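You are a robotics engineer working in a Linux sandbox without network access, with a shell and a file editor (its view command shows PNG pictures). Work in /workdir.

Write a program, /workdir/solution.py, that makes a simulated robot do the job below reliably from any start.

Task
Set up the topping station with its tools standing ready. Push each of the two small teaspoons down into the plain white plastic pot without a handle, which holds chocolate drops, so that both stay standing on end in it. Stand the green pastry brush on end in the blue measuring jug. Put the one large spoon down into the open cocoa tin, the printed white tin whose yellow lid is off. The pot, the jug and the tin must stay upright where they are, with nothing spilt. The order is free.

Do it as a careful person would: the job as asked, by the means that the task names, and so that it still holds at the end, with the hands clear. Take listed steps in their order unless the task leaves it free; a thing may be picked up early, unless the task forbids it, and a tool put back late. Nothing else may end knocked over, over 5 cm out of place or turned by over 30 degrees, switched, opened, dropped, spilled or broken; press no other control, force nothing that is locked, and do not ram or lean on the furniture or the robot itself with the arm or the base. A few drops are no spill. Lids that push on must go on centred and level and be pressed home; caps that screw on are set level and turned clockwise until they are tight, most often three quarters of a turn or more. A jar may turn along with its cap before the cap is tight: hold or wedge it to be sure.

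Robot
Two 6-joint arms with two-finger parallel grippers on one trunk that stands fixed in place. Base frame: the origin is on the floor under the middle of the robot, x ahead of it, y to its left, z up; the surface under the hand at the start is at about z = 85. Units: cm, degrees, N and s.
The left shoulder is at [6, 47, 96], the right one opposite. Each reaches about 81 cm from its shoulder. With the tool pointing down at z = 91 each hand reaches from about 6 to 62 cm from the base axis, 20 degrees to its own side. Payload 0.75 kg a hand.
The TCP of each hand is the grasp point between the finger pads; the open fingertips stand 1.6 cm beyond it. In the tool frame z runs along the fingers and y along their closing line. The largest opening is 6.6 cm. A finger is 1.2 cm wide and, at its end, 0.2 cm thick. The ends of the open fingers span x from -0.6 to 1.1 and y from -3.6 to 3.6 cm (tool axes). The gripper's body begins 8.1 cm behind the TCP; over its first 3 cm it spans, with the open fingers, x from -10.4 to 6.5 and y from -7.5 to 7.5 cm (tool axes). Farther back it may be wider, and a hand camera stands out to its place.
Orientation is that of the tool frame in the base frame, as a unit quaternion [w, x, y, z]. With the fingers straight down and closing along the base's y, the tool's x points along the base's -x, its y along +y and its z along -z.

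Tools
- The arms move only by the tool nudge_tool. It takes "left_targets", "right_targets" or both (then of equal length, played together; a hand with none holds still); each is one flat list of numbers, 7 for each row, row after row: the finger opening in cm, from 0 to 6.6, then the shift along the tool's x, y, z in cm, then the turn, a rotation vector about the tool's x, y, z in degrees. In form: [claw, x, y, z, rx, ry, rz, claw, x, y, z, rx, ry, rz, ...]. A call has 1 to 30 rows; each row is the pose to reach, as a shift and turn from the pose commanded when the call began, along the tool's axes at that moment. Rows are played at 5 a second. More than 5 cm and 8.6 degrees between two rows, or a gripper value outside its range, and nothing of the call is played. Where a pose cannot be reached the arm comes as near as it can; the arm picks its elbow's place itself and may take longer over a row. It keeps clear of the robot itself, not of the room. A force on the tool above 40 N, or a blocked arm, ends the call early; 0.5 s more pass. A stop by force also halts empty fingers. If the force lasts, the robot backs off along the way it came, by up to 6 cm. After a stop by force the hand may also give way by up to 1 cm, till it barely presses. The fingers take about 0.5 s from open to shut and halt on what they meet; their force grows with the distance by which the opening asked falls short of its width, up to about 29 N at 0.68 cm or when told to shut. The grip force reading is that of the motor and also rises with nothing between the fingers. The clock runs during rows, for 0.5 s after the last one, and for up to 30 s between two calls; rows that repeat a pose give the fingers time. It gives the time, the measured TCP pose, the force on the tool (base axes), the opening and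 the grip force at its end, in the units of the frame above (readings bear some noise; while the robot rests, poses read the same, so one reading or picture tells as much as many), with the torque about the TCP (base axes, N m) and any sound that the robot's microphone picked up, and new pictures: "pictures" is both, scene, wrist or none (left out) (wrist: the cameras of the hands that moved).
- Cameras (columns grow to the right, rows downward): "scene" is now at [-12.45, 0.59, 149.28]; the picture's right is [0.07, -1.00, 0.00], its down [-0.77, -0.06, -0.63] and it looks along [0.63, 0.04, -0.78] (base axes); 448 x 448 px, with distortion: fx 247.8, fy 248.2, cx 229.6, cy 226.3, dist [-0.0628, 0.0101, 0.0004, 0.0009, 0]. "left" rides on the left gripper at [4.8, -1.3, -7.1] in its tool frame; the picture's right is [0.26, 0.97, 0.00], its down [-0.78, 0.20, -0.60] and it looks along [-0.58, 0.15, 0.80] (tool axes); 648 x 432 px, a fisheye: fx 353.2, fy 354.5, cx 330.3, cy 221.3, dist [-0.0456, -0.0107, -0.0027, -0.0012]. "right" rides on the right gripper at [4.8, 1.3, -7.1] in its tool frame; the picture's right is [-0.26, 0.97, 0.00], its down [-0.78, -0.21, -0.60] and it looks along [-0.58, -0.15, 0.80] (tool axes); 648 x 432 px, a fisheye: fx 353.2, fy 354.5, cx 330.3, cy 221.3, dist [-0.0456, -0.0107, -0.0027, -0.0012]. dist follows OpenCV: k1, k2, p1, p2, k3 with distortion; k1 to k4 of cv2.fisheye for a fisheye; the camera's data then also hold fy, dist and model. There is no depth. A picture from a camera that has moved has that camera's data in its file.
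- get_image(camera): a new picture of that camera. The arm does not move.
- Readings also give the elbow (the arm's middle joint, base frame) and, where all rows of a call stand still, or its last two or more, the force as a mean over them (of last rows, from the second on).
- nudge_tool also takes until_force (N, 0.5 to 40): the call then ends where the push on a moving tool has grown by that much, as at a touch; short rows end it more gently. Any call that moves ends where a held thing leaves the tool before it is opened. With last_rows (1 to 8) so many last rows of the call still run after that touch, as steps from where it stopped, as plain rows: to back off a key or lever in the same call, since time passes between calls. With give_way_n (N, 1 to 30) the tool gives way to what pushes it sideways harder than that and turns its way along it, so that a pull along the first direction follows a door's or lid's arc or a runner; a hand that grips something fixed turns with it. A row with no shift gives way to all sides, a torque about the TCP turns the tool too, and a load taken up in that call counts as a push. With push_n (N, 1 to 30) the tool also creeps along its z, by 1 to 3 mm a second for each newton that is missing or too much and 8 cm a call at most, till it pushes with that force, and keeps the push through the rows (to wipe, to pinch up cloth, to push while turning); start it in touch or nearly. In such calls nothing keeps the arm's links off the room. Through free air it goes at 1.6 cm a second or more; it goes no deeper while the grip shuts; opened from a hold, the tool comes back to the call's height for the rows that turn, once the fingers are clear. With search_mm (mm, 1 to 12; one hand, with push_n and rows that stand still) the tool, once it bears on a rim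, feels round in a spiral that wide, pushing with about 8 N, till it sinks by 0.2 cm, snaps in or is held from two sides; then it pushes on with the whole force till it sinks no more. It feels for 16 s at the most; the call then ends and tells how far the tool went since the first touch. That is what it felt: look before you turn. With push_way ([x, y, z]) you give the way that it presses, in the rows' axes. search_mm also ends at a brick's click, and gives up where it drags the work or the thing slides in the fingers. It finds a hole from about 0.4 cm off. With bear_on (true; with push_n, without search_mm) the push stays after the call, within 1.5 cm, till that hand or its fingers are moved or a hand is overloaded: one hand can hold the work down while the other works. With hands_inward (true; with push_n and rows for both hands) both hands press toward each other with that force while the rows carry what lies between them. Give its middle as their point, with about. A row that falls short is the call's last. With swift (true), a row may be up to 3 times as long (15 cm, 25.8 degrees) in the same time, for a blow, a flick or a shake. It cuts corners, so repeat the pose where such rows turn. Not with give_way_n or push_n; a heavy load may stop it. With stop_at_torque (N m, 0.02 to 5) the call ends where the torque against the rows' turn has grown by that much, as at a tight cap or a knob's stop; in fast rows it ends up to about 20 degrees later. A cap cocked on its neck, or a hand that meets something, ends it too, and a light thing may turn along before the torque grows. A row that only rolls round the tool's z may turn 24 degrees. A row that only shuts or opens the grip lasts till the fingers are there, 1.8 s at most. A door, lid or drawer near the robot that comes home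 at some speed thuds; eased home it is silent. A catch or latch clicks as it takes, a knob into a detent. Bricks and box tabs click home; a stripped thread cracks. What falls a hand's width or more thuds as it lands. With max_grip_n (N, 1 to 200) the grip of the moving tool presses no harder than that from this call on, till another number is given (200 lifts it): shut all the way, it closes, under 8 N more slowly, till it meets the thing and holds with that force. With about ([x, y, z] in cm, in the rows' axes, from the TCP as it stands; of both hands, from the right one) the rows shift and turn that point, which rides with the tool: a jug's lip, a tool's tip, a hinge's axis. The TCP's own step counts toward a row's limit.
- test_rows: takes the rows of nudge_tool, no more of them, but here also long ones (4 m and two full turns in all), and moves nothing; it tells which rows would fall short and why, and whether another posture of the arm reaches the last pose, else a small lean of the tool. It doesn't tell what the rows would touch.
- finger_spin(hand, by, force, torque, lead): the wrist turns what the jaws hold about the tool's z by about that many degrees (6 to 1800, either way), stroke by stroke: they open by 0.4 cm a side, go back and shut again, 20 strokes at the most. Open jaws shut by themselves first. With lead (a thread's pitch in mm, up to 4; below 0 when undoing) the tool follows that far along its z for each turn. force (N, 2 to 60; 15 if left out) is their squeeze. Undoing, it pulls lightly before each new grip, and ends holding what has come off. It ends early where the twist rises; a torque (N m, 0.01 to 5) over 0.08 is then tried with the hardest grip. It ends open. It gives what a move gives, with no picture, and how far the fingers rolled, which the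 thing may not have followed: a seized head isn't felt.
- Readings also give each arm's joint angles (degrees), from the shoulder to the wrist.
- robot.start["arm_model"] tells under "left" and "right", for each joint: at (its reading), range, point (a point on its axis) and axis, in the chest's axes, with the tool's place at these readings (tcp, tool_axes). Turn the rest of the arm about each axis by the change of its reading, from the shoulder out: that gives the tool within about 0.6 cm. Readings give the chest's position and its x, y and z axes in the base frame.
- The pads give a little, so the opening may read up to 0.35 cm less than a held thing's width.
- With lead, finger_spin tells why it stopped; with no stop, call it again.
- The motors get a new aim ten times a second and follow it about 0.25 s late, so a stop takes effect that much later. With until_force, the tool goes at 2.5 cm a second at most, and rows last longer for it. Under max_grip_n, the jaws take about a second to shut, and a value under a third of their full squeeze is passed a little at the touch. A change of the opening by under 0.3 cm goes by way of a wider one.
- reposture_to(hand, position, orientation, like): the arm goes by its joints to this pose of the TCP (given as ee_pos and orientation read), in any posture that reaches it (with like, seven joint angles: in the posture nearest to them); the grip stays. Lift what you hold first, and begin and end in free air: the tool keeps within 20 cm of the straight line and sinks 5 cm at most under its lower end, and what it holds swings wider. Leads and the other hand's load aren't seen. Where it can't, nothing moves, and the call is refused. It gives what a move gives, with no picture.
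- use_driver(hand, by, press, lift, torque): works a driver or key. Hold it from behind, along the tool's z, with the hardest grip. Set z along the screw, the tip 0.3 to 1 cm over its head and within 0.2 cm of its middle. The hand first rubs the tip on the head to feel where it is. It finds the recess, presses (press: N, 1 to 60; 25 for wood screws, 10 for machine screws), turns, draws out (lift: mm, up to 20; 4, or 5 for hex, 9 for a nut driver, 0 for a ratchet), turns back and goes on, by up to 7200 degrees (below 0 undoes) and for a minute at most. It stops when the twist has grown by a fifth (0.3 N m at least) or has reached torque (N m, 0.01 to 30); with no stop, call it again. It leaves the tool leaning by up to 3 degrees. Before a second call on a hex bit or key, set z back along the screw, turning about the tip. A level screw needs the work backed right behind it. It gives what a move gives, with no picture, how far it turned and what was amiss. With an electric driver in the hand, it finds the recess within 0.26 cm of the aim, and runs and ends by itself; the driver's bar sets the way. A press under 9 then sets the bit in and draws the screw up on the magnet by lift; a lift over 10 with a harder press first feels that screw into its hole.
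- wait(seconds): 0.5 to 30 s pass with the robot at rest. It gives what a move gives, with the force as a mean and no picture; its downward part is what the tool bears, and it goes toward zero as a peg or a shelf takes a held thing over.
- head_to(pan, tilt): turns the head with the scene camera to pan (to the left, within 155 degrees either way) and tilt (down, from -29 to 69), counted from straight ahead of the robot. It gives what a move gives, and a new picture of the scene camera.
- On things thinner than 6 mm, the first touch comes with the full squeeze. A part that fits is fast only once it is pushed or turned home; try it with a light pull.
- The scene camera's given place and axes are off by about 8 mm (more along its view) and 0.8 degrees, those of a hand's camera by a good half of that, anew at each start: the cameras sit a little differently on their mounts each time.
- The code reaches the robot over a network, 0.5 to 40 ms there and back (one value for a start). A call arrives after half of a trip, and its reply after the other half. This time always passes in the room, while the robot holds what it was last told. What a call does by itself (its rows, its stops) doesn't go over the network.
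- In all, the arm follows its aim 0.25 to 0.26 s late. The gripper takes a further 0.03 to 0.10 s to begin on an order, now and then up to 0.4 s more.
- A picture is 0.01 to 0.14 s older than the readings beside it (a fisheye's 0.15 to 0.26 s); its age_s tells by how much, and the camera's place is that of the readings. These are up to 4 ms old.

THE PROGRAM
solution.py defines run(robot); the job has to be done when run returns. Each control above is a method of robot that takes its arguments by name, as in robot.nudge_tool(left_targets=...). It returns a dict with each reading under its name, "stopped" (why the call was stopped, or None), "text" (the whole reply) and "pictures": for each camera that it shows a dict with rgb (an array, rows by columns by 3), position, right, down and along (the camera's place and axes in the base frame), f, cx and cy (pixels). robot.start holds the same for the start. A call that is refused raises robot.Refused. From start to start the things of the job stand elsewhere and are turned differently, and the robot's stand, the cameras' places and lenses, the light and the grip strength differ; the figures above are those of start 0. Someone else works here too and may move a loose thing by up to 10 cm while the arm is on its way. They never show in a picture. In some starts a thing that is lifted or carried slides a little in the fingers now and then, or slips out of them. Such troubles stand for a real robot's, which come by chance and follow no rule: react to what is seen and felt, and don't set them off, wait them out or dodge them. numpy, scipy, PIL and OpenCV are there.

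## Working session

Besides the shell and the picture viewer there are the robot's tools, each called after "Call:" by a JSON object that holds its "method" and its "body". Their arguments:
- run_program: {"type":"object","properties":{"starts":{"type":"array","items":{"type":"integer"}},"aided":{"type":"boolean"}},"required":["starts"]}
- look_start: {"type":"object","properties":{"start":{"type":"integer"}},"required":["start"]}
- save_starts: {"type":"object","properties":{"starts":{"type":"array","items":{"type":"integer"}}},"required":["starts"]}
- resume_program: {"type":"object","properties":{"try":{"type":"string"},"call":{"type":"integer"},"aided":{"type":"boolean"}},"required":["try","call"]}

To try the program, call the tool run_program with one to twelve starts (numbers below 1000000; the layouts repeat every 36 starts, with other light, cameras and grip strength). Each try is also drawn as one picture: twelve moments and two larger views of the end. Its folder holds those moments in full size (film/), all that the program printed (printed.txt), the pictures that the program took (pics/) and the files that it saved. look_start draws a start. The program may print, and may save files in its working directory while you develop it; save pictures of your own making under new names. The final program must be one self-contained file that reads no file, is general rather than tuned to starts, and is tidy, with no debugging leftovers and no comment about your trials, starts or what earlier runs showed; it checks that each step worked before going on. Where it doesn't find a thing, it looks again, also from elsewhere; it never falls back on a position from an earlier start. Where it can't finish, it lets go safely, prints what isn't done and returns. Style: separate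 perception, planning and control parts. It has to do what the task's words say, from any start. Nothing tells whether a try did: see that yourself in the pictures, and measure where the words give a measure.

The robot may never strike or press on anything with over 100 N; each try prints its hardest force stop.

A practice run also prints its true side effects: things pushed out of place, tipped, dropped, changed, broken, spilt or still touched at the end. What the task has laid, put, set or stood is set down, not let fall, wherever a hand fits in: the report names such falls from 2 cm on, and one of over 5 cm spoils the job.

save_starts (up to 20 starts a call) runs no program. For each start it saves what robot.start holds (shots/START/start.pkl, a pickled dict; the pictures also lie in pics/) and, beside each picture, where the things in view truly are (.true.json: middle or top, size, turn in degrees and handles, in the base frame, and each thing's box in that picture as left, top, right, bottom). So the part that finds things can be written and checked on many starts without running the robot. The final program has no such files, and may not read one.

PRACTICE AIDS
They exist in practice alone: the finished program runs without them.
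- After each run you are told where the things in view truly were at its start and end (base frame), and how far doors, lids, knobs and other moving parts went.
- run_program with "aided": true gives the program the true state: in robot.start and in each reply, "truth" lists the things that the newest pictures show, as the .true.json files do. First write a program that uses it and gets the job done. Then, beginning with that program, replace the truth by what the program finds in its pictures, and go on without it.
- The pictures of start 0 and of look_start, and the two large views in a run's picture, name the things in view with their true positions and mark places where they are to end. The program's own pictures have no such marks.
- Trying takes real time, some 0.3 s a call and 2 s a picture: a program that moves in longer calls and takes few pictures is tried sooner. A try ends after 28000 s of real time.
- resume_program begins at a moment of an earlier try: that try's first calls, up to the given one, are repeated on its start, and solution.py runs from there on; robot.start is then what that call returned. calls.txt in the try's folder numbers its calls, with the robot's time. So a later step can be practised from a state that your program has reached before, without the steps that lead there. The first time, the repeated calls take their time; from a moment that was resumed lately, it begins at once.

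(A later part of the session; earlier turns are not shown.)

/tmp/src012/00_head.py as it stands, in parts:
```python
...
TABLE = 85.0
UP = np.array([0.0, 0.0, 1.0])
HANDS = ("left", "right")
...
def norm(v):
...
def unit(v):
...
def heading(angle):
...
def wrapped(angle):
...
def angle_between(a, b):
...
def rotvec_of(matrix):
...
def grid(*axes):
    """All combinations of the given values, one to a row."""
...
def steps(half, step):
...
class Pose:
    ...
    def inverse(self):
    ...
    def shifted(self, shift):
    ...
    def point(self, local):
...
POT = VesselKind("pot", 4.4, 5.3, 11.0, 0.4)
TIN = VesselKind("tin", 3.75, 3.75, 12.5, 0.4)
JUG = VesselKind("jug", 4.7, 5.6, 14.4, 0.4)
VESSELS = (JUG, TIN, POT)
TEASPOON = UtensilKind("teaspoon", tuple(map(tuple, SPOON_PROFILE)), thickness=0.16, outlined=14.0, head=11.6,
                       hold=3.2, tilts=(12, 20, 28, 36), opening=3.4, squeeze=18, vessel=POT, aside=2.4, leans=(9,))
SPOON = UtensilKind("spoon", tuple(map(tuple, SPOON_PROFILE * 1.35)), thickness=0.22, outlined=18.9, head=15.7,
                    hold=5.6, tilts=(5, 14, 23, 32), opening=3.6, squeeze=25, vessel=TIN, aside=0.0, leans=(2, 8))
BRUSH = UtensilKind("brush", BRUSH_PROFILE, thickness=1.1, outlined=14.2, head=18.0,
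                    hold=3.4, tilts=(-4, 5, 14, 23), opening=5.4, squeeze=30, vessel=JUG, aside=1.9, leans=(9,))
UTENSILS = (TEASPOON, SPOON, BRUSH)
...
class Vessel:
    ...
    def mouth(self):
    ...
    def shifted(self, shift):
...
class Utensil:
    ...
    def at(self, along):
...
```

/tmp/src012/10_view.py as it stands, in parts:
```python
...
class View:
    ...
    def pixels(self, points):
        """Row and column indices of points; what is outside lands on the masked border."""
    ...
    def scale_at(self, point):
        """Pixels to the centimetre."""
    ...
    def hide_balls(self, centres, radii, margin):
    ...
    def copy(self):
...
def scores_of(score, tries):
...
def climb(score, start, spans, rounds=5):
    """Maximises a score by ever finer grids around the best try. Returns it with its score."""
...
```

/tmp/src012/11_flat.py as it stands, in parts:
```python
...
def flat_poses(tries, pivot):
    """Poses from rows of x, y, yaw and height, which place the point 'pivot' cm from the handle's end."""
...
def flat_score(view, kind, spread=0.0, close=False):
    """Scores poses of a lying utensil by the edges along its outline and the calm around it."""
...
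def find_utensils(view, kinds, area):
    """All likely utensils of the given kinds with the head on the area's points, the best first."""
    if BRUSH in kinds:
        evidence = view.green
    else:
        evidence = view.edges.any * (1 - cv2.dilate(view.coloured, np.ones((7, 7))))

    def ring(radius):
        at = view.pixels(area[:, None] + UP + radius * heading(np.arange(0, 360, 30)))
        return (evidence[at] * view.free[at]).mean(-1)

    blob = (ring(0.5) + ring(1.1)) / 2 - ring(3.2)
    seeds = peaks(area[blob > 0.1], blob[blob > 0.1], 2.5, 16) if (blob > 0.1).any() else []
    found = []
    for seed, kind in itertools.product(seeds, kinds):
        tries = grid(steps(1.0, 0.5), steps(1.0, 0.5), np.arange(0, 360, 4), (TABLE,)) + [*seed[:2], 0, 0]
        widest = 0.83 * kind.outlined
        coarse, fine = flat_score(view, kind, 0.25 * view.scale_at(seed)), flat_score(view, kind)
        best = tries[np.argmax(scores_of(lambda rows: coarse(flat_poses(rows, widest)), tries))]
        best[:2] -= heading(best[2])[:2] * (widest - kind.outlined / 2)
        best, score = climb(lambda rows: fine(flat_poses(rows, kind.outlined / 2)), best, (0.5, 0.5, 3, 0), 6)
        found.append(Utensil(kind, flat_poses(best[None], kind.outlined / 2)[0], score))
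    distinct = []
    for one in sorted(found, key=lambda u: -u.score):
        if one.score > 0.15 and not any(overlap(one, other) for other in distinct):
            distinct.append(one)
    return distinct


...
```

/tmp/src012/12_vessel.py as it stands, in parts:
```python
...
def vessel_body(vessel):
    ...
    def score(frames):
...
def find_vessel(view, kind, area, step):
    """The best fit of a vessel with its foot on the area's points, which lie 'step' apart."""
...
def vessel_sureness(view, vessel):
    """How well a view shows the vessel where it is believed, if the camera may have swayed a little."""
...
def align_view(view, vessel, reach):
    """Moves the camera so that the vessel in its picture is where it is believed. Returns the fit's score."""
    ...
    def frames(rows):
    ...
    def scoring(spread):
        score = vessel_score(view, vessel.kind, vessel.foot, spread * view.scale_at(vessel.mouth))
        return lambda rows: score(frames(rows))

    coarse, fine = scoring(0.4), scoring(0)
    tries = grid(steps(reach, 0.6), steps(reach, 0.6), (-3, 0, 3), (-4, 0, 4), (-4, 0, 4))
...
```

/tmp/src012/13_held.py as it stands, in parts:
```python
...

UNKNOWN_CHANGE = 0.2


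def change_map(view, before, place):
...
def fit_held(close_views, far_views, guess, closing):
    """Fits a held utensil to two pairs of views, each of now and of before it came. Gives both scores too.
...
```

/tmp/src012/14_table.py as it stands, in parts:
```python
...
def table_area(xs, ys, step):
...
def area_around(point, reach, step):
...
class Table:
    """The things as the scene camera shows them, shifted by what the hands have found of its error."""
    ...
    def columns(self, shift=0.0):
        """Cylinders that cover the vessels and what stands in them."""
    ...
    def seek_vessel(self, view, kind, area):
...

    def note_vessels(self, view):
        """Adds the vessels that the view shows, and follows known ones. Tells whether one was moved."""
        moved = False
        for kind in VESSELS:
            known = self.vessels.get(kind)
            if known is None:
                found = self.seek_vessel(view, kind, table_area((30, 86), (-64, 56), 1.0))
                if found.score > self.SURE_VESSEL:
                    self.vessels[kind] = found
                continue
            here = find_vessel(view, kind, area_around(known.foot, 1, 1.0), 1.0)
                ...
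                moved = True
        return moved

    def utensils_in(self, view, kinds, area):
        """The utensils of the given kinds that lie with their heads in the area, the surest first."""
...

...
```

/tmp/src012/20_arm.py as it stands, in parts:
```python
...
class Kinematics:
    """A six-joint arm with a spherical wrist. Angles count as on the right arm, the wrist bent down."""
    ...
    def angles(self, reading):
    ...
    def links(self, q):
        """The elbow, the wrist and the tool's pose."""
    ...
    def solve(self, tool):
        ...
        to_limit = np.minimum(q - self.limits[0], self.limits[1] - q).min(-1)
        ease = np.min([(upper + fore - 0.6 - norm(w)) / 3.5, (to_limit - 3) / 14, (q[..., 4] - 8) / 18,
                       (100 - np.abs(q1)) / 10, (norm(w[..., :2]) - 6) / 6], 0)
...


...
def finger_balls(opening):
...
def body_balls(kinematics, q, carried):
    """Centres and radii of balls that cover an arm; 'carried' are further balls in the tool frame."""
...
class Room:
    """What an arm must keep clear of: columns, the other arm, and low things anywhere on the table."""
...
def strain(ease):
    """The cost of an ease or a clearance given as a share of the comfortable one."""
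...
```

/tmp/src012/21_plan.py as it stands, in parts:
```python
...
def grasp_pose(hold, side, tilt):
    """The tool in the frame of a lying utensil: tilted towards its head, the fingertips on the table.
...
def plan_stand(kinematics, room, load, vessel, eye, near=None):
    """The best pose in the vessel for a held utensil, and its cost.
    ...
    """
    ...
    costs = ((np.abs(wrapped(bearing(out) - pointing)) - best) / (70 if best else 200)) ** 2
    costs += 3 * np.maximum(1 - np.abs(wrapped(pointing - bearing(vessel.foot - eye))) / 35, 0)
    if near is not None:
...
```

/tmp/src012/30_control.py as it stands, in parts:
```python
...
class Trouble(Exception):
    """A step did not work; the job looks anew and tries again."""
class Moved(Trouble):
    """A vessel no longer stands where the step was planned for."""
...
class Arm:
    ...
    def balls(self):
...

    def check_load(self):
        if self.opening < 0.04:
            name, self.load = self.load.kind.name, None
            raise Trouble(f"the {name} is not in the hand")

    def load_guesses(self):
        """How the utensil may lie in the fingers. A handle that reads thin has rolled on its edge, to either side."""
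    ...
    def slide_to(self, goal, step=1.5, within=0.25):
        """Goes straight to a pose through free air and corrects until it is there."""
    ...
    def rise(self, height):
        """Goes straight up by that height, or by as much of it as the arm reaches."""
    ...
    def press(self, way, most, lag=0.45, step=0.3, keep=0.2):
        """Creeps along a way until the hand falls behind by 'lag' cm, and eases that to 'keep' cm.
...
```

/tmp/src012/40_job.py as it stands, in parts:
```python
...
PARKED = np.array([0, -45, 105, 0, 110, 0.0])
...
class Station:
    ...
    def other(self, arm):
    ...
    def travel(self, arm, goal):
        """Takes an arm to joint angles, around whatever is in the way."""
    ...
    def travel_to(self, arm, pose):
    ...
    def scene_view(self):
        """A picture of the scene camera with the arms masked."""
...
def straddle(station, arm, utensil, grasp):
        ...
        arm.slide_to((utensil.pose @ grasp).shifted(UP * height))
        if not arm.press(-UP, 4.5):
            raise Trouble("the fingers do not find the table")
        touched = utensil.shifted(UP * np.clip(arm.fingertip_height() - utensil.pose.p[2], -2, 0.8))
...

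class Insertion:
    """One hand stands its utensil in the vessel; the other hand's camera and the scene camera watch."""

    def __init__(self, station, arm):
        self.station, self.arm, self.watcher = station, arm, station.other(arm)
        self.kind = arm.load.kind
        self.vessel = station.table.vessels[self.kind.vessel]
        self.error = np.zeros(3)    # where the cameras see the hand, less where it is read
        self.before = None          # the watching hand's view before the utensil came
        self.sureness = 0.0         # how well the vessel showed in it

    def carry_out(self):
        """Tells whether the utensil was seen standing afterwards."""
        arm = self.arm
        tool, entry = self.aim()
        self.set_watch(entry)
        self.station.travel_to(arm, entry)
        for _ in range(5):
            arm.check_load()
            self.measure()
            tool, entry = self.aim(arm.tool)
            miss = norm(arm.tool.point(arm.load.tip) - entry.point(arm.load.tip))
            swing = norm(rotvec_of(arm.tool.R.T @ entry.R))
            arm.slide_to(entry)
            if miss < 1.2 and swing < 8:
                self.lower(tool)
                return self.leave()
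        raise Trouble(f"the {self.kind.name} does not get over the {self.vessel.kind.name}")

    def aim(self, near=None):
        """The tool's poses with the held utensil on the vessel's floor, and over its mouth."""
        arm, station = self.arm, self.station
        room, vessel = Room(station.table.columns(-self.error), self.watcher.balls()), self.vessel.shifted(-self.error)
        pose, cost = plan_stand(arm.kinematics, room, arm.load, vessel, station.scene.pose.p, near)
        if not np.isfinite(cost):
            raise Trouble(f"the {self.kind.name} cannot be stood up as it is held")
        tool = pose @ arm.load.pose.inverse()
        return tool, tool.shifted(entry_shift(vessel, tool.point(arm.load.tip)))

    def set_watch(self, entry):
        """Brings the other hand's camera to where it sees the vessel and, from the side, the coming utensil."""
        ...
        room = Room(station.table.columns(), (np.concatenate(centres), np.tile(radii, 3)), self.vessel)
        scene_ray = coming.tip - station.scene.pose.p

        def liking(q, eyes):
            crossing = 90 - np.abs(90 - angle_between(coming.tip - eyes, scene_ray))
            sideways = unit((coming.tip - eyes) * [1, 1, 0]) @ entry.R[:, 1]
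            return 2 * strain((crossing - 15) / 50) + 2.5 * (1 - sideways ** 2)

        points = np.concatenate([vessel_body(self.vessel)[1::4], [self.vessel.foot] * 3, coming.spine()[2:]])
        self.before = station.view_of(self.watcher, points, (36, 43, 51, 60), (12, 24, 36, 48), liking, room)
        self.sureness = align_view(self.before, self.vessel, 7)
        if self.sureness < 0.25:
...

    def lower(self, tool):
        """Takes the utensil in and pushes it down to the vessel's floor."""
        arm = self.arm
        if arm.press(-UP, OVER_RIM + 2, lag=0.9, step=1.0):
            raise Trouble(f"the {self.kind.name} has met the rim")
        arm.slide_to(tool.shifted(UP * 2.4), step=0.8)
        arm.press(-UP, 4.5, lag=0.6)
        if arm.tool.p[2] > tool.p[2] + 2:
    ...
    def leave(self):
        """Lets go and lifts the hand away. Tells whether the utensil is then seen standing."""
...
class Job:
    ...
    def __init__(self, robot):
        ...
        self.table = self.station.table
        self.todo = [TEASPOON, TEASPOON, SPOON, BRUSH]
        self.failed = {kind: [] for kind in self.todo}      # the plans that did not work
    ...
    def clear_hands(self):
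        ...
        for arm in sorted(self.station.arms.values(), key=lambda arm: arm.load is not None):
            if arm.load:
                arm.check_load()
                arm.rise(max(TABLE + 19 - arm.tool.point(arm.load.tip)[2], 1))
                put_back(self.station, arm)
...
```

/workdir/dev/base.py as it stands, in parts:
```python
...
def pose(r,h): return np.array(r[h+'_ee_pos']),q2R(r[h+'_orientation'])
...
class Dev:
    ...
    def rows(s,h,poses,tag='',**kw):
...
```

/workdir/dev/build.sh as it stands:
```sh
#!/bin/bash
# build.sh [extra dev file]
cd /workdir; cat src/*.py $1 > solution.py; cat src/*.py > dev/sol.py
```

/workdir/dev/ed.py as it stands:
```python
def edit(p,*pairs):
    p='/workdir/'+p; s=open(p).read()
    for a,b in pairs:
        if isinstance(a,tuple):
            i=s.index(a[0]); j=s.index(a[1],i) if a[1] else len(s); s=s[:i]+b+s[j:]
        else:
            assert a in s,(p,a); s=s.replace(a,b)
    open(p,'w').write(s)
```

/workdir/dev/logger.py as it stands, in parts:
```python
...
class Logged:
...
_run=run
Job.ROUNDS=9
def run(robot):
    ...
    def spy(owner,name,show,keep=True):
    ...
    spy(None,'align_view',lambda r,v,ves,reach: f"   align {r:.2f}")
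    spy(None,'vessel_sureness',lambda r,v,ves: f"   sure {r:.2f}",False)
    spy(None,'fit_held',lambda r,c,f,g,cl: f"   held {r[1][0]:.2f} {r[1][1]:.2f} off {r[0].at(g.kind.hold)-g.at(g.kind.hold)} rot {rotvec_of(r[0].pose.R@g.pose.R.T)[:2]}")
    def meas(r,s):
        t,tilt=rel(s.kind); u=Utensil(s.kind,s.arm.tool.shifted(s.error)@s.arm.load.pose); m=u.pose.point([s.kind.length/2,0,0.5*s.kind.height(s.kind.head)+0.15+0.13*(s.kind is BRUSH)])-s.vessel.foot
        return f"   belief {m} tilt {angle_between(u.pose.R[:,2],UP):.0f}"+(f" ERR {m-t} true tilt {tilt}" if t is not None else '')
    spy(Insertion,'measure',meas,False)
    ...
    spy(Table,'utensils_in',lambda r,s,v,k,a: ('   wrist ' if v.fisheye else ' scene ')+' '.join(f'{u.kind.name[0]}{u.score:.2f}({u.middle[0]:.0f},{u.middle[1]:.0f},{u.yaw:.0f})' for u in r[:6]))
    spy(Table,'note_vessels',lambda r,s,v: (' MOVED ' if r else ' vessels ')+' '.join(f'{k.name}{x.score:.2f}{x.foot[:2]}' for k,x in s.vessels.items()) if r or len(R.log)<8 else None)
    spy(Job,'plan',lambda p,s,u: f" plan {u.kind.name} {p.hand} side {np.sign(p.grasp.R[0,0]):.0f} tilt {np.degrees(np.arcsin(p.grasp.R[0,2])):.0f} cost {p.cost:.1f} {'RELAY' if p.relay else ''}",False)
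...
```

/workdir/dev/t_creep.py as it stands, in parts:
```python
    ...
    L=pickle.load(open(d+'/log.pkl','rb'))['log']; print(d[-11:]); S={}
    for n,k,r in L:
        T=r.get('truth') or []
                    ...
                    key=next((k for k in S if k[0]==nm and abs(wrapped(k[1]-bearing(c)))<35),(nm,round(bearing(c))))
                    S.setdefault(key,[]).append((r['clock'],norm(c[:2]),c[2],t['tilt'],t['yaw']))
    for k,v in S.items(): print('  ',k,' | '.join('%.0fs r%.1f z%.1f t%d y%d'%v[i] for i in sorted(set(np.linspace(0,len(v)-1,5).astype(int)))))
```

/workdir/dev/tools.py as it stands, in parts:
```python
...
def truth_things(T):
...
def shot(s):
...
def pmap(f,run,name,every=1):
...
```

View /workdir/dev/m.png

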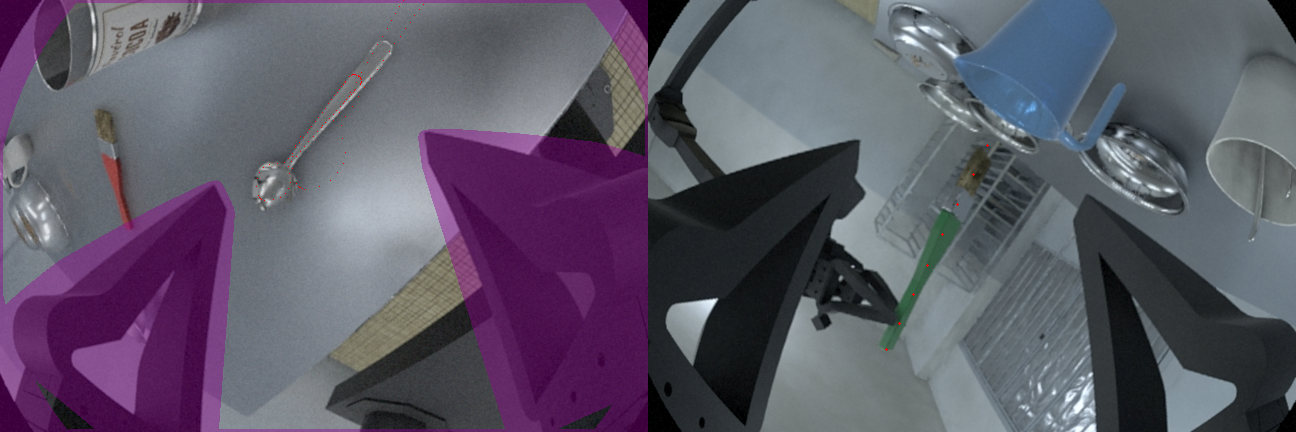

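```bash
cd /workdir/dev; sed -i "s/    for n,k,r in L:/    clock=0\n    for n,k,r in L:\n        clock=r.get('clock',clock)/; s/(r\['clock'\],norm/(clock,norm/" t_creep.py; python t_creep.py '012*'; cat > /tmp/t.py <<'EOF'
import sys; sys.path.insert(0,'/workdir/dev')
from tools import *
R=[]
for d in sorted(glob.glob('/workdir/runs/01[02]*')):
    L=pickle.load(open(d+'/log.pkl','rb'))['log']; st=L[0][2]; K={h:Kinematics(st['arm_model'][h],np.array(st['chest position'])) for h in HANDS}
    for n,k,r in L:
        if n!='nudge_tool': continue
        h=[x for x in k if x.endswith('targets')][0][:-8]; q=K[h].angles(r[h+'_joint angles']); e,w,t=K[h].links(q)
        if t.p[2]>100: R.append((K[h].lengths[:2].sum()-norm(w-K[h].shoulder),norm(np.array(r[h+'_force']))))
R=np.array(R); print(K[h].lengths)
for a,b in zip((0,.6,1,1.5,2,2.5,3,4,6,10),(.6,1,1.5,2,2.5,3,4,6,10,99)):
    m=(R[:,0]>=a)&(R[:,0]<b)
    if m.any(): print(a,b,m.sum(),np.percentile(R[m,1],[50,90,100]))
EOF
python /tmp/t.py
```

```text
/012_start0
   ('teaspoon', -178) 198s r3.8 z7.4 t102 y5 | 220s r3.8 z7.4 t102 y5 | 238s r3.8 z7.3 t106 y14 | 270s r3.8 z7.2 t106 y13 | 273s r3.8 z7.2 t106 y13
   ('teaspoon', -31) 302s r3.3 z7.1 t71 y177 | 342s r3.3 z7.1 t71 y177 | 398s r3.3 z7.1 t71 y177 | 433s r3.3 z7.1 t71 y177 | 493s r3.2 z7.0 t71 y177
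   ('teaspoon', 146) 302s r3.2 z7.0 t82 y-63 | 366s r3.2 z7.0 t82 y-63 | 398s r3.2 z7.0 t82 y-63 | 458s r3.2 z7.0 t82 y-63 | 493s r3.2 z7.0 t81 y-65
   ('spoon', -90) 398s r1.2 z9.9 t84 y66 | 418s r1.2 z9.9 t84 y66 | 433s r1.2 z9.9 t84 y66 | 458s r1.2 z9.9 t84 y66 | 493s r1.2 z9.9 t84 y66
   ('pastry brush', 67) 493s r4.1 z10.7 t79 y-125
012_start13
   ('teaspoon', 13) 100s r3.9 z7.3 t79 y-146 | 254s r3.6 z7.1 t75 y-107 | 408s r3.6 z7.0 t75 y-107 | 538s r3.6 z7.0 t75 y-106 | 686s r3.6 z7.0 t75 y-106
   ('teaspoon', 104) 254s r3.4 z7.1 t74 y-98 | 355s r3.3 z7.1 t74 y-99 | 467s r3.3 z7.0 t73 y-102 | 564s r3.3 z7.0 t73 y-102 | 686s r3.3 z7.0 t73 y-102
012_start27
   ('teaspoon', -163) 93s r3.8 z7.3 t97 y-14 | 148s r3.8 z7.3 t97 y-14 | 194s r3.8 z7.1 t104 y-35 | 254s r3.6 z7.1 t108 y-42 | 298s r3.5 z6.9 t115 y-58
   ('teaspoon', 125) 226s r4.0 z7.3 t108 y-60 | 258s r4.0 z7.3 t108 y-60 | 292s r4.0 z7.3 t108 y-60 | 328s r3.4 z6.8 t117 y-64 | 351s r3.4 z6.8 t118 y-66
   ('spoon', -90) 328s r2.3 z9.6 t73 y118 | 351s r2.3 z9.5 t73 y119 | 358s r2.2 z9.4 t73 y121 | 389s r2.2 z9.4 t73 y121 | 424s r2.2 z9.4 t73 y121
   ('pastry brush', 41) 424s r4.5 z10.8 t83 y-135
012_start32
   ('teaspoon', 108) 87s r3.5 z7.3 t83 y-76 | 150s r3.5 z7.2 t83 y-77 | 250s r3.4 z7.2 t82 y-82 | 357s r3.5 z7.2 t81 y-87 | 484s r3.5 z7.2 t80 y-90
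   ('teaspoon', -15) 302s r3.8 z7.4 t83 y168 | 334s r3.8 z7.4 t83 y168 | 396s r3.8 z7.4 t82 y171 | 422s r3.7 z7.3 t82 y174 | 484s r3.6 z7.3 t79 y-168
   ('spoon', -61) 396s r2.1 z9.5 t73 y108 | 416s r2.1 z9.4 t72 y107 | 422s r2.1 z9.4 t72 y107 | 444s r2.1 z9.4 t72 y107 | 484s r2.1 z9.3 t72 y105
   ('pastry brush', 44) 484s r4.2 z10.6 t77 y-133
[30.58 30.   19.97]
0 0.6 2 [23.16 28.24 29.51]
0.6 1 2 [34.04 35.55 35.93]
1 1.5 1 [32.72 32.72 32.72]
1.5 2 6 [33.22 36.15 37.8 ]
2 2.5 20 [29.59 33.32 37.76]
2.5 3 32 [28.07 32.94 37.01]
3 4 86 [28.16 32.85 36.05]
4 6 189 [23.94 29.19 33.22]
6 10 204 [18.92 24.78 28.51]
10 99 730 [10.38 15.75 21.78]
```

```bash
cd /workdir/dev; cat > /tmp/t.py <<'EOF'
import sys; sys.path.insert(0,'/workdir/dev')
from tools import *
for d in sorted(glob.glob('/workdir/runs/0*')):
    try: L=pickle.load(open(d+'/log.pkl','rb'))['log']
    except Exception: continue
    st=L[0][2]; K={h:Kinematics(st['arm_model'][h],np.array(st['chest position'])) for h in HANDS}; R={h:[] for h in HANDS}
    for n,k,r in L:
        if n!='nudge_tool': continue
        h=[x for x in k if x.endswith('targets')][0][:-8]; q=K[h].angles(r[h+'_joint angles']); e,w,t=K[h].links(q)
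        m=K[h].lengths[:2].sum()-norm(w-K[h].shoulder)
        if t.p[2]>99 and m<10: R[h].append((m,norm(np.array(r[h+'_force']))))
        if r['stopped'] and t.p[2]>92: print('  stop',d[-11:],round(m,1),r['stopped'][:90])
    for h in HANDS:
        if len(R[h])>8:
            A=np.array(R[h]); print(d[-11:],h,len(A),'min margin %.1f'%A[:,0].min(),'F at margin 3:',np.percentile(A[:,1]*((A[:,0]+.5)/3.5)**.42,[50,90,100]).round())
EOF
python /tmp/t.py
cat > /tmp/t2.py <<'EOF'
import sys; sys.path.insert(0,'/workdir/dev')
from tools import *
def f(tag,a,r,T):
    tb,v,k,area=a
    if not v.fisheye or BRUSH in k or not r: return
    U,_=truth_things([t for t in T if t['centre'][2]<87]); U=[u for u in U if u.kind is not BRUSH]
    if not U: return
    u=min(U,key=lambda u:norm(u.middle-area.mean(0))); m=min(r,key=lambda x:norm(x.tip-u.tip))
    if norm(m.tip-u.tip)>5: return
    out=f'{tag} {u.kind.name[0]} got {m.kind.name[0]}'
    for kind in (TEASPOON,SPOON):
        fine=flat_score(v,kind,0.05*v.scale_at(m.tip)); eye=v.pose.p
        def poses(rows):
            P=flat_poses(np.c_[rows[:,:3],np.full(len(rows),TABLE)],kind.head); ray=unit(P.point([kind.head,0,0])-eye)
            return P.shifted(ray*rows[:,3:])
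        h=m.at(m.kind.head); res=[]
        for span in (0,2.5):
            tries=grid(steps(.8,.2),steps(.8,.2),steps(3,1),steps(span,1.25))+[h[0],h[1],m.yaw,0]
            b,s=climb(lambda r:fine(poses(r)),tries[np.argmax(scores_of(lambda r:fine(poses(r)),tries))],(.2,.2,1,.6 if span else 0)); res+=[s]
        out+=f' | {res[0]:.2f} {res[1]:.2f} d{b[3]:.1f}'
    return out
print('\n'.join(pmap(f,'012* 010_start35','utensils_in')))
EOF
OMP_NUM_THREADS=1 timeout 500 python /tmp/t2.py
```

```text
008_start22 left 13 min margin 1.2 F at margin 3: [26. 31. 33.]
008_start22 right 14 min margin 1.3 F at margin 3: [26. 32. 33.]
008_start34 left 13 min margin 1.2 F at margin 3: [25. 29. 31.]
008_start34 right 14 min margin 1.2 F at margin 3: [31. 34. 34.]
/008_start5 left 13 min margin 1.2 F at margin 3: [28. 34. 34.]
/008_start5 right 14 min margin 1.2 F at margin 3: [26. 31. 32.]
/008_start8 left 13 min margin 1.2 F at margin 3: [28. 32. 33.]
/008_start8 right 14 min margin 1.3 F at margin 3: [31. 34. 35.]
009_start27 left 23 min margin 3.4 F at margin 3: [10. 27. 35.]
/010_start0 left 10 min margin 3.8 F at margin 3: [31. 32. 32.]
/010_start0 right 40 min margin 1.0 F at margin 3: [23. 32. 34.]
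  stop 010_start27 4.0 stopped in row 30 (left hand): the held thing left the tool; the commanded pose is now the
010_start27 left 133 min margin 0.4 F at margin 3: [29. 35. 38.]
010_start27 right 36 min margin 3.1 F at margin 3: [28. 30. 33.]
  stop /010_start3 10.8 stopped in row 5 (left hand): the held thing left the tool; the commanded pose is now the 
  stop /010_start3 8.2 stopped in row 17 (left hand): the held thing left the tool; the commanded pose is now the
/010_start3 left 13 min margin 3.1 F at margin 3: [29. 31. 32.]
/010_start3 right 45 min margin 2.6 F at margin 3: [13. 31. 32.]
010_start35 left 43 min margin 0.1 F at margin 3: [27. 34. 35.]
010_start35 right 26 min margin 4.7 F at margin 3: [31. 35. 36.]
/012_start0 left 15 min margin 5.4 F at margin 3: [13. 32. 34.]
/012_start0 right 40 min margin 1.9 F at margin 3: [27. 33. 34.]
012_start13 right 53 min margin 1.4 F at margin 3: [27. 33. 34.]
012_start27 left 43 min margin 3.5 F at margin 3: [31. 36. 37.]
012_start32 left 13 min margin 4.1 F at margin 3: [28. 35. 36.]
012_start32 right 55 min margin 0.7 F at margin 3: [33. 36. 38.]
012_start0:7 t got t | 0.78 0.83 d0.7 | 0.32 0.45 d3.8
012_start0:56 t got t | 0.57 0.72 d1.7 | 0.31 0.33 d2.0
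012_start0:118 t got t | 0.71 0.76 d-1.5 | 0.44 0.53 d3.6
012_start0:185 s got s | 0.53 0.56 d-3.1 | 0.68 0.70 d0.1
012_start13:6 t got t | 0.56 0.67 d1.3 | 0.27 0.34 d3.7
012_start13:71 t got t | 0.70 0.71 d0.2 | 0.39 0.48 d3.6
012_start13:108 t got t | 0.61 0.68 d1.0 | 0.32 0.39 d3.9
012_start13:161 s got s | 0.56 0.61 d-2.7 | 0.59 0.67 d1.8
012_start13:217 s got s | 0.54 0.57 d-2.1 | 0.73 0.73 d0.1
012_start13:320 s got s | 0.56 0.61 d-1.6 | 0.68 0.72 d0.3
012_start13:367 s got t | 0.63 0.63 d-0.1 | 0.59 0.68 d2.9
012_start27:6 t got t | 0.62 0.68 d1.2 | 0.26 0.32 d3.0
012_start27:65 t got t | 0.57 0.62 d1.5 | 0.28 0.36 d3.7
012_start27:76 t got t | 0.71 0.73 d1.7 | 0.39 0.43 d3.1
012_start27:136 s got s | 0.49 0.54 d-3.3 | 0.66 0.67 d1.1
012_start32:6 t got t | 0.67 0.84 d2.1 | 0.38 0.46 d3.8
012_start32:63 t got t | 0.74 0.76 d0.5 | 0.36 0.46 d3.2
012_start32:135 t got t | 0.78 0.79 d0.3 | 0.42 0.50 d3.4
012_start32:191 s got s | 0.51 0.57 d-3.1 | 0.70 0.70 d-0.1
010_start35:7 t got t | 0.78 0.78 d-0.1 | 0.39 0.52 d3.8
010_start35:62 t got t | 0.67 0.67 d-0.1 | 0.32 0.43 d3.6
010_start35:121 t got t | 0.64 0.77 d1.5 | 0.34 0.46 d3.6
010_start35:173 s got s | 0.55 0.66 d-3.9 | 0.66 0.66 d0.0
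010_start35:194 s got s | 0.51 0.62 d-3.0 | 0.61 0.61 d-0.1
```

```bash
cd /workdir; cat > /tmp/e.py <<'EOF'
import sys; sys.path.insert(0,'/workdir/dev')
from ed import edit
edit('src/20_arm.py',('(upper + fore - 0.6 - norm(w)) / 3.5','(upper + fore - 0.8 - norm(w)) / 4.6'))
edit('src/11_flat.py',('''    distinct = []
    for one in sorted(found, key=lambda u: -u.score):''','''    distinct = []   # a small spoon's outline also fits a part of the large one, so the length counts too
    for one in sorted(found, key=lambda u: -u.score * u.kind.length ** 0.75):'''))
edit('src/21_plan.py',('costs += 3 * np.maximum(1 - np.abs(wrapped(pointing','costs += 1.5 * np.maximum(1 - np.abs(wrapped(pointing'))
EOF
python /tmp/e.py; dev/build.sh dev/logger.py; cd dev; cat > t_order.py <<'EOF'
from tools import *
for s in map(int,sys.argv[1:]):
    st,U,V=shot(s); K={h:Kinematics(st['arm_model'][h],np.array(st['chest position'])) for h in HANDS}
    T=Table(); T.vessels=V; eye=np.array(st['pictures']['scene']['position']); out=f'{s:2d}'
    for full in ((),(BRUSH,),(SPOON,),(BRUSH,SPOON)):
        for k in (BRUSH,SPOON): V[k.vessel].holds=(Utensil(k,None),) if k in full else ()
        rooms={h:Room(T.columns(),body_balls(K[o],PARKED,finger_balls(6.6))) for h,o in zip(HANDS,HANDS[::-1])}
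        out+=' | '+' '.join('%4.1f'%min(plan_stand(K[h],rooms[h],Utensil(TEASPOON,grasp_pose(3.2,sd,t).inverse()),V[POT],eye)[1] for sd in (1,-1) for t in TEASPOON.tilts) for h in HANDS)
    print(out)
EOF
(OMP_NUM_THREADS=1 timeout 550 python t_order.py $(seq 0 17) > /tmp/a &  OMP_NUM_THREADS=1 timeout 550 python t_order.py $(seq 18 35) > /tmp/b; wait); cat /tmp/a /tmp/b
```

```text
 0 |  6.6  4.1 |  6.6  4.4 |  6.8  4.1 |  6.8  4.4
 1 |  6.3  2.3 |  6.3  2.5 |  inf  2.3 |  inf  3.3
 2 |  3.7  4.4 |  3.7  4.4 |  4.1  4.4 |  4.1  4.4
 3 |  inf  4.2 |  inf  4.6 |  inf  4.2 |  inf  4.6
 4 |  2.9  inf |  2.9  inf |  4.0  inf |  4.0  inf
 5 |  3.8  inf |  3.8  inf |  4.5  inf |  4.5  inf
 6 |  7.3  4.8 |  7.3  5.2 |  8.6  4.8 |  8.6  5.2
 7 |  4.4  1.1 |  4.4  1.1 |  5.0  1.1 |  5.0  1.1
 8 |  3.8  inf |  3.8  inf |  4.3  inf |  4.3  inf
 9 |  3.8  4.7 |  3.8  4.7 |  4.1  4.7 |  4.1  4.7
10 |  4.7  4.0 |  4.7  4.4 |  8.3  4.0 |  8.3  4.4
11 |  1.2  inf |  1.2  inf |  1.7  inf |  2.3  inf
12 |  3.8  3.3 |  3.8  3.3 |  4.1  3.3 |  4.1  3.3
13 |  inf  1.1 |  inf  1.1 |  inf  1.1 |  inf  1.1
14 |  1.8  3.6 |  1.8  3.6 |  3.5  3.6 |  3.5  3.6
15 |  7.6  3.6 |  7.6  3.8 |  7.6  3.6 |  7.6  3.8
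16 |  2.7  3.9 |  2.7  3.9 |  4.5  3.9 |  4.5  3.9
17 |  inf  3.5 |  inf  4.4 |  inf  3.5 |  inf  4.4
18 |  2.7  6.6 |  2.7  6.9 |  3.5  6.6 |  3.5  6.9
19 |  inf  1.3 |  inf  1.6 |  inf  1.3 |  inf  1.6
20 |  inf  3.7 |  inf  3.8 |  inf  3.7 |  inf  3.8
21 |  5.6  1.3 |  5.6  1.8 |  6.0  1.3 |  6.0  1.8
22 |  inf  1.5 |  inf  1.5 |  inf  1.5 |  inf  1.5
23 |  inf  2.4 |  inf  2.7 |  inf  2.4 |  inf  2.7
24 |  inf  1.2 |  inf  1.2 |  inf  1.2 |  inf  1.2
25 |  3.9  inf |  3.9  inf |  6.1  inf |  6.1  inf
26 |  inf  2.7 |  inf  2.8 |  inf  2.7 |  inf  2.8
27 |  2.2  4.0 |  2.2  4.0 |  2.9  4.0 |  2.9  4.0
28 |  4.7  inf |  4.7  inf |  6.3  inf |  6.3  inf
29 | 11.8  3.8 | 11.8  4.3 | 12.2  3.8 | 12.2  4.3
30 |  5.9  3.9 |  5.9  3.9 |  6.9  3.9 |  6.9  3.9
31 |  7.8  1.7 |  7.8  2.2 |  7.8  1.7 |  7.8  2.2
32 |  inf  2.5 |  inf  2.5 |  inf  2.5 |  inf  2.5
33 |  inf  2.8 |  inf  3.4 |  inf  2.8 |  inf  3.4
34 |  3.9  inf |  3.9  inf |  4.1  inf |  4.1  inf
35 |  1.8  3.1 |  1.8  3.1 |  2.0  3.1 |  2.0  3.1
```

```bash
cd /workdir; cat > /tmp/e.py <<'EOF'
import sys; sys.path.insert(0,'/workdir/dev')
from ed import edit
edit('src/14_table.py',
(('    def note_vessels(self, view):','    def utensils_in'),'''    def follow_vessel(self, view, known):
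        """Where the view shows a known vessel; the known one itself if the view does not tell."""
        found = find_vessel(view, known.kind, area_around(known.foot, 1, 1.0), 1.0)
        if found.score < 0.8 * known.score:
            found = self.seek_vessel(view, known.kind, area_around(known.foot, 13, 1.0))
        shown = view.free[view.pixels(vessel_body(known))].mean()
        sure = shown > 0.6 and found.score > max(self.SURE_VESSEL, 0.7 * known.score)
        return replace(found, holds=known.holds) if sure else known

    def note_vessels(self, view):
        """Adds the vessels that the view shows, and follows the known ones."""
        for kind in VESSELS:
            if kind in self.vessels:
                self.vessels[kind] = self.follow_vessel(view, self.vessels[kind])
            else:
                found = self.seek_vessel(view, kind, table_area((30, 86), (-64, 56), 1.0))
                if found.score > self.SURE_VESSEL:
                    self.vessels[kind] = found

    def any_vessel_moved(self, view):
        return any(norm(self.follow_vessel(view, known).foot - known.foot) > 3 for known in self.vessels.values())

'''))
edit('src/30_control.py',
('''    def check_load(self):
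        if self.opening < 0.04:
            name, self.load = self.load.kind.name, None
            raise Trouble(f"the {name} is not in the hand")
''','''    def holds_something(self):
        return self.load is not None and self.opening > 0.04

    def check_load(self):
        if not self.holds_something():
            raise Trouble(f"the {self.load.kind.name} is not in the hand")
'''))
edit('src/40_job.py',
('if not arm.press(-UP, 4.5):\n            raise Trouble("the fingers','if not arm.press(-UP, 4.5, keep=0.2 - 0.45 * kind.thickness):\n            raise Trouble("the fingers'),
(('class Insertion:','    def aim('),'''class Insertion:
    """One hand stands its utensil in the vessel. The other hand's camera watches it from the side.

    A second view gives the distance: that of the scene camera or, where that is blocked, one that the
    watching hand took from another place.
    """

    def __init__(self, station, arm):
        self.station, self.arm, self.watcher = station, arm, station.other(arm)
        self.kind = arm.load.kind
        self.vessel = station.table.vessels[self.kind.vessel]
        self.error = np.zeros(3)    # where the cameras see the hand, less where it is read
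        self.before = None          # the watching hand's view before the utensil came
        self.sureness = 0.0         # how well the vessel showed in it
        self.eyes = []              # the places from which it has watched
        self.earlier = None         # its views from another place, with the holding hand's pose at that time

    def carry_out(self):
        """Tells whether the utensil was seen standing afterwards."""
        waiting = self.arm.q
        for _ in range(3):
            entry = self.aim()[1]
            self.set_watch(entry)
            self.station.travel_to(self.arm, entry)
            tool = self.centre()
            if tool:
                self.lower(tool)
                return self.leave()
            self.station.travel(self.arm, waiting)
        raise Trouble(f"the {self.kind.name} is not seen in the hand")

    def centre(self):
        """Brings the tip over the mouth. Gives the tool's pose to go down to, or None if the views do not tell."""
        arm = self.arm
        for _ in range(5):
            arm.check_load()
            if not self.measure():
                return None
            tool, entry = self.aim(arm.tool)
            miss = norm(arm.tool.point(arm.load.tip) - entry.point(arm.load.tip))
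            swing = norm(rotvec_of(arm.tool.R.T @ entry.R))
            arm.slide_to(entry)
            if miss < 1.2 and swing < 8:
                return tool
        raise Trouble(f"the {self.kind.name} does not get over the {self.vessel.kind.name}")

'''),
('''        scene_ray = coming.tip - station.scene.pose.p
''','''        second_eye = (self.earlier[0] if self.earlier else station.scene).pose.p
'''),
('angle_between(coming.tip - eyes, scene_ray))','angle_between(coming.tip - eyes, coming.tip - second_eye))'),
('''            return 2 * strain((crossing - 15) / 50) + 2.5 * (1 - sideways ** 2)
''','''            again = sum(np.maximum(1 - angle_between(coming.tip - eyes, coming.tip - eye) / 25, 0) for eye in self.eyes)
            return 2 * strain((crossing - 15) / 50) + 2.5 * (1 - sideways ** 2) + 6 * again
'''),
(('        self.sureness = align_view(','    def lower('),'''        self.before.hide_balls(*arm.balls(), 1.0)
        self.eyes.append(self.before.pose.p)
        self.sureness = align_view(self.before, self.vessel, 7)
        if self.sureness < 0.25:
            raise Moved(f"the {self.vessel.kind.name} is not seen from the side")

    def watch(self):
        view = self.watcher.view()
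        view.pose = self.before.pose
        return view

    def earlier_views(self):
        """The views from the other place, as if that camera had gone along with the holding hand since."""
        now, before, tool = self.earlier
        now = now.copy()
        now.pose = self.arm.tool.shifted(self.error) @ tool.shifted(self.error).inverse() @ now.pose
        return now, before

    def measure(self):
        """Measures how the utensil lies in the fingers and where these truly are. Tells whether that worked."""
        arm, station = self.arm, self.station
        close, scene = self.watch(), station.scene_view()
        if station.table.any_vessel_moved(scene) or vessel_sureness(close, self.vessel) < 0.55 * self.sureness:
            raise Moved("a vessel was moved")
        far_views = self.earlier_views() if self.earlier else (scene, station.scene)
        hand = arm.tool.shifted(self.error)
        guesses = [Utensil(self.kind, hand @ load.pose) for load in arm.load_guesses()]
        seen, scores = max((fit_held((close, self.before), far_views, guess, hand.R[:, 1]) for guess in guesses),
                           key=lambda fit: sum(fit[1]))
        if min(scores) < SURE_HELD:
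            if scores[0] >= SURE_HELD:
                self.earlier = (close, self.before, arm.tool)
            return False
        self.error = self.error + seen.at(self.kind.hold) - guesses[0].at(self.kind.hold)
        arm.load = Utensil(self.kind, arm.tool.shifted(self.error).inverse() @ seen.pose)
        return True

'''),
('OVER_RIM + 2, lag=0.9, step=1.0','OVER_RIM + 2, lag=1.2, step=1.0'),
('arm.press(-UP, 4.5, lag=0.6)','arm.press(-UP, 7.0, lag=1.3, step=0.5)'),
('[TEASPOON, TEASPOON, SPOON, BRUSH]','[BRUSH, SPOON, TEASPOON, TEASPOON]'),
('''            if arm.load:
                arm.check_load()
                arm.rise(max''','''            if arm.holds_something():
                arm.rise(max'''))
edit('src/13_held.py',('UNKNOWN_CHANGE = 0.2\n','UNKNOWN_CHANGE = 0.2\nSURE_HELD = 0.23\n'))
edit('dev/logger.py',
("(' MOVED ' if r else ' vessels ')+' '.join(f'{k.name}{x.score:.2f}{x.foot[:2]}' for k,x in s.vessels.items()) if r or len(R.log)<8 else None)","' vessels '+' '.join(f'{k.name}{x.score:.2f}{(x.foot-s.shift)[:2]}' for k,x in s.vessels.items())+f' shift {s.shift[:2]}')"),
("    def meas(r,s):\n","    def meas(r,s):\n        if not r: return '   UNSEEN'\n"),
("    spy(None,'vessel_sureness',lambda r,v,ves: f\"   sure {r:.2f}\",False)","    spy(None,'vessel_sureness',lambda r,v,ves: f\"   sure {r:.2f}\" if r<0.38 else None,False)"),
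("Job.ROUNDS=9","Job.ROUNDS=10"))
EOF
python /tmp/e.py; dev/build.sh dev/logger.py; cd dev; cat > /tmp/t.py <<'EOF'
import sys; sys.path.insert(0,'/workdir/dev')
from tools import *
def f(tag,a,r,T):
    v,ves,reach=a; t=[t for t in T if t['name'].endswith(ves.kind.name)]
    if not t: return
    t=t[0]; mouth=np.array([*t['centre'][:2],85+ves.kind.height])-(1.5*heading(t['yaw']) if ves.kind is JUG else 0)
    d=norm(v.pose.p-mouth); el=90-angle_between(v.pose.p-mouth,UP); R=v.pose.R; s=align_view(v,ves,reach)
    return ves.kind.name,tag,d,norm(v.pose.p-ves.mouth)/d,el,90-angle_between(v.pose.p-ves.mouth,UP)-el,norm(rotvec_of(v.pose.R@R.T)),s
for x in sorted(pmap(f,'012*','align_view')): print(x[0],x[1],np.round(x[2:],2))
EOF
OMP_NUM_THREADS=1 timeout 500 python /tmp/t.py
```

```text
jug 012_start0:261 [35.89  0.94 17.99  0.2   3.01  0.55]
jug 012_start27:218 [45.23  0.9  27.38  1.1   4.78  0.55]
jug 012_start32:267 [43.3   0.95 16.7   3.62  5.25  0.43]
pot 012_start0:146 [34.03  0.99 16.23  2.13  2.55  0.65]
pot 012_start0:31 [34.16  0.93 16.04  3.11  1.84  0.6 ]
pot 012_start0:77 [33.55  0.97 16.87  2.11  2.91  0.73]
pot 012_start13:126 [ 36.19   1.14  15.32 -15.47  12.25   0.47]
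pot 012_start13:35 [36.76  0.96 15.62  0.71  2.32  0.48]
pot 012_start27:28 [37.56  0.97 15.34  0.26  0.63  0.62]
pot 012_start27:97 [37.05  0.94 27.41  2.02  2.97  0.64]
pot 012_start32:156 [35.81  0.99 16.08  1.88  3.97  0.54]
pot 012_start32:27 [35.55  1.02 16.13  2.65  2.67  0.56]
pot 012_start32:95 [35.35  1.03 16.02  2.87  2.77  0.53]
tin 012_start0:205 [44.94  1.05 27.8   4.14 10.78  0.57]
tin 012_start13:181 [36.53  1.01 17.4  -1.75  0.58  0.63]
tin 012_start13:192 [36.32  1.01 18.06 -1.79  0.69  0.67]
tin 012_start13:237 [36.78  1.   17.6  -1.58  0.5   0.61]
tin 012_start13:248 [36.59  0.97 17.69 -2.39  0.6   0.62]
tin 012_start13:340 [36.8   0.96 17.36 -2.54  0.82  0.62]
tin 012_start27:157 [44.16  1.01 28.66 -1.26  2.06  0.58]
tin 012_start32:211 [37.95  0.97 29.23 -1.79  1.07  0.71]
```

```bash
cd /workdir; cat > /tmp/e.py <<'EOF'
import sys; sys.path.insert(0,'/workdir/dev')
from ed import edit
edit('src/12_vessel.py',('        return lambda rows: score(frames(rows))\n\n    coarse, fine = scoring(0.4)','        return lambda rows: score(frames(rows)) - 0.015 * np.sum((rows[:, 2:] / [3, 4, 4]) ** 2, -1)\n\n    coarse, fine = scoring(0.4)'))
EOF
python /tmp/e.py; dev/build.sh dev/logger.py; cd dev; OMP_NUM_THREADS=1 timeout 500 python /tmp/t.py; cat > /tmp/t3.py <<'EOF'
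import sys; sys.path.insert(0,'/workdir/dev')
from tools import *
import sol
def f(tag,a,r,T):
    v,ves,reach=a
    if ves.kind is not JUG: return
    t=[t for t in T if t['name'].endswith(ves.kind.name)]
    if not t: return
    t=t[0]; mouth=np.array([*t['centre'][:2],85+ves.kind.height])-(1.5*heading(t['yaw']))
    d=norm(v.pose.p-mouth); pose=v.pose; out=tag
    for fr,rr in ((4.7,5.6),(4.7,5.9),(5.0,5.9),(5.2,5.9),(5.0,6.1)):
        object.__setattr__(JUG,'foot_radius',fr); object.__setattr__(JUG,'rim_radius',rr); v.pose=pose
        s=align_view(v,ves,reach); out+=f' | {s:.2f} {norm(v.pose.p-ves.mouth)/d:.2f}'
    return out
print('\n'.join(pmap(f,'012* 010_start35 010_start27','align_view')[:8]))
EOF
OMP_NUM_THREADS=1 timeout 500 python /tmp/t3.py
```

```text
jug 012_start0:261 [35.89  0.96 17.99  1.4   2.23  0.56]
jug 012_start27:218 [45.23  0.9  27.38  0.72  4.51  0.51]
jug 012_start32:267 [43.3   1.   16.7   1.01  3.63  0.45]
pot 012_start0:146 [34.03  0.99 16.23  2.11  2.61  0.63]
pot 012_start0:31 [34.16  0.96 16.04  1.4   1.67  0.62]
pot 012_start0:77 [33.55  0.97 16.87  1.81  2.89  0.69]
pot 012_start13:126 [36.19  0.98 15.32  0.98  2.6   0.45]
pot 012_start13:35 [36.76  0.96 15.62  0.66  2.27  0.47]
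pot 012_start27:28 [37.56  0.97 15.34  0.5   0.41  0.62]
pot 012_start27:97 [37.05  0.94 27.41  2.3   3.29  0.63]
pot 012_start32:156 [35.81  0.98 16.08  1.93  3.52  0.52]
pot 012_start32:27 [35.55  1.02 16.13  2.43  2.51  0.56]
pot 012_start32:95 [35.35  1.02 16.02  2.68  2.78  0.53]
tin 012_start0:205 [44.94  1.01 27.8   0.71  7.24  0.49]
tin 012_start13:181 [36.53  1.01 17.4  -1.4   0.88  0.62]
tin 012_start13:192 [36.32  1.   18.06 -1.74  0.87  0.67]
tin 012_start13:237 [36.78  0.99 17.6  -1.93  0.41  0.61]
tin 012_start13:248 [36.59  1.01 17.69 -1.93  0.42  0.65]
tin 012_start13:340 [36.8   1.01 17.36 -1.74  0.93  0.63]
tin 012_start27:157 [44.16  1.01 28.66 -2.11  0.89  0.6 ]
tin 012_start32:211 [37.95  0.97 29.23 -1.72  1.12  0.71]
012_start0:261 | 0.56 0.96 | 0.55 0.99 | 0.56 1.01 | 0.55 1.00 | 0.60 1.00
012_start27:218 | 0.51 0.90 | 0.55 0.93 | 0.54 0.96 | 0.53 0.95 | 0.58 0.97
012_start32:267 | 0.45 1.00 | 0.49 1.00 | 0.50 1.02 | 0.48 0.99 | 0.47 0.99
010_start35:236 | 0.52 0.99 | 0.49 1.00 | 0.55 1.00 | 0.52 1.01 | 0.53 1.03
010_start35:240 | 0.50 0.93 | 0.51 1.00 | 0.57 1.00 | 0.55 1.02 | 0.57 1.03
010_start35:243 | 0.54 0.99 | 0.54 1.00 | 0.61 1.00 | 0.59 1.01 | 0.60 1.02
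010_start35:267 | 0.49 0.94 | 0.50 1.00 | 0.54 1.01 | 0.54 1.02 | 0.54 1.03
010_start27:270 | 0.50 0.95 | 0.48 0.97 | 0.51 0.96 | 0.50 0.97 | 0.54 0.97
```

```bash
cd /workdir; sed -i 's/JUG = VesselKind("jug", 4.7, 5.6, 14.4, 0.4)/JUG = VesselKind("jug", 5.0, 5.95, 14.4, 0.4)/' src/00_head.py; sed -i 's/aside=1.9, leans=(9,))/aside=2.1, leans=(9,))/' src/00_head.py; dev/build.sh dev/logger.py
```

```text
(no output)
```

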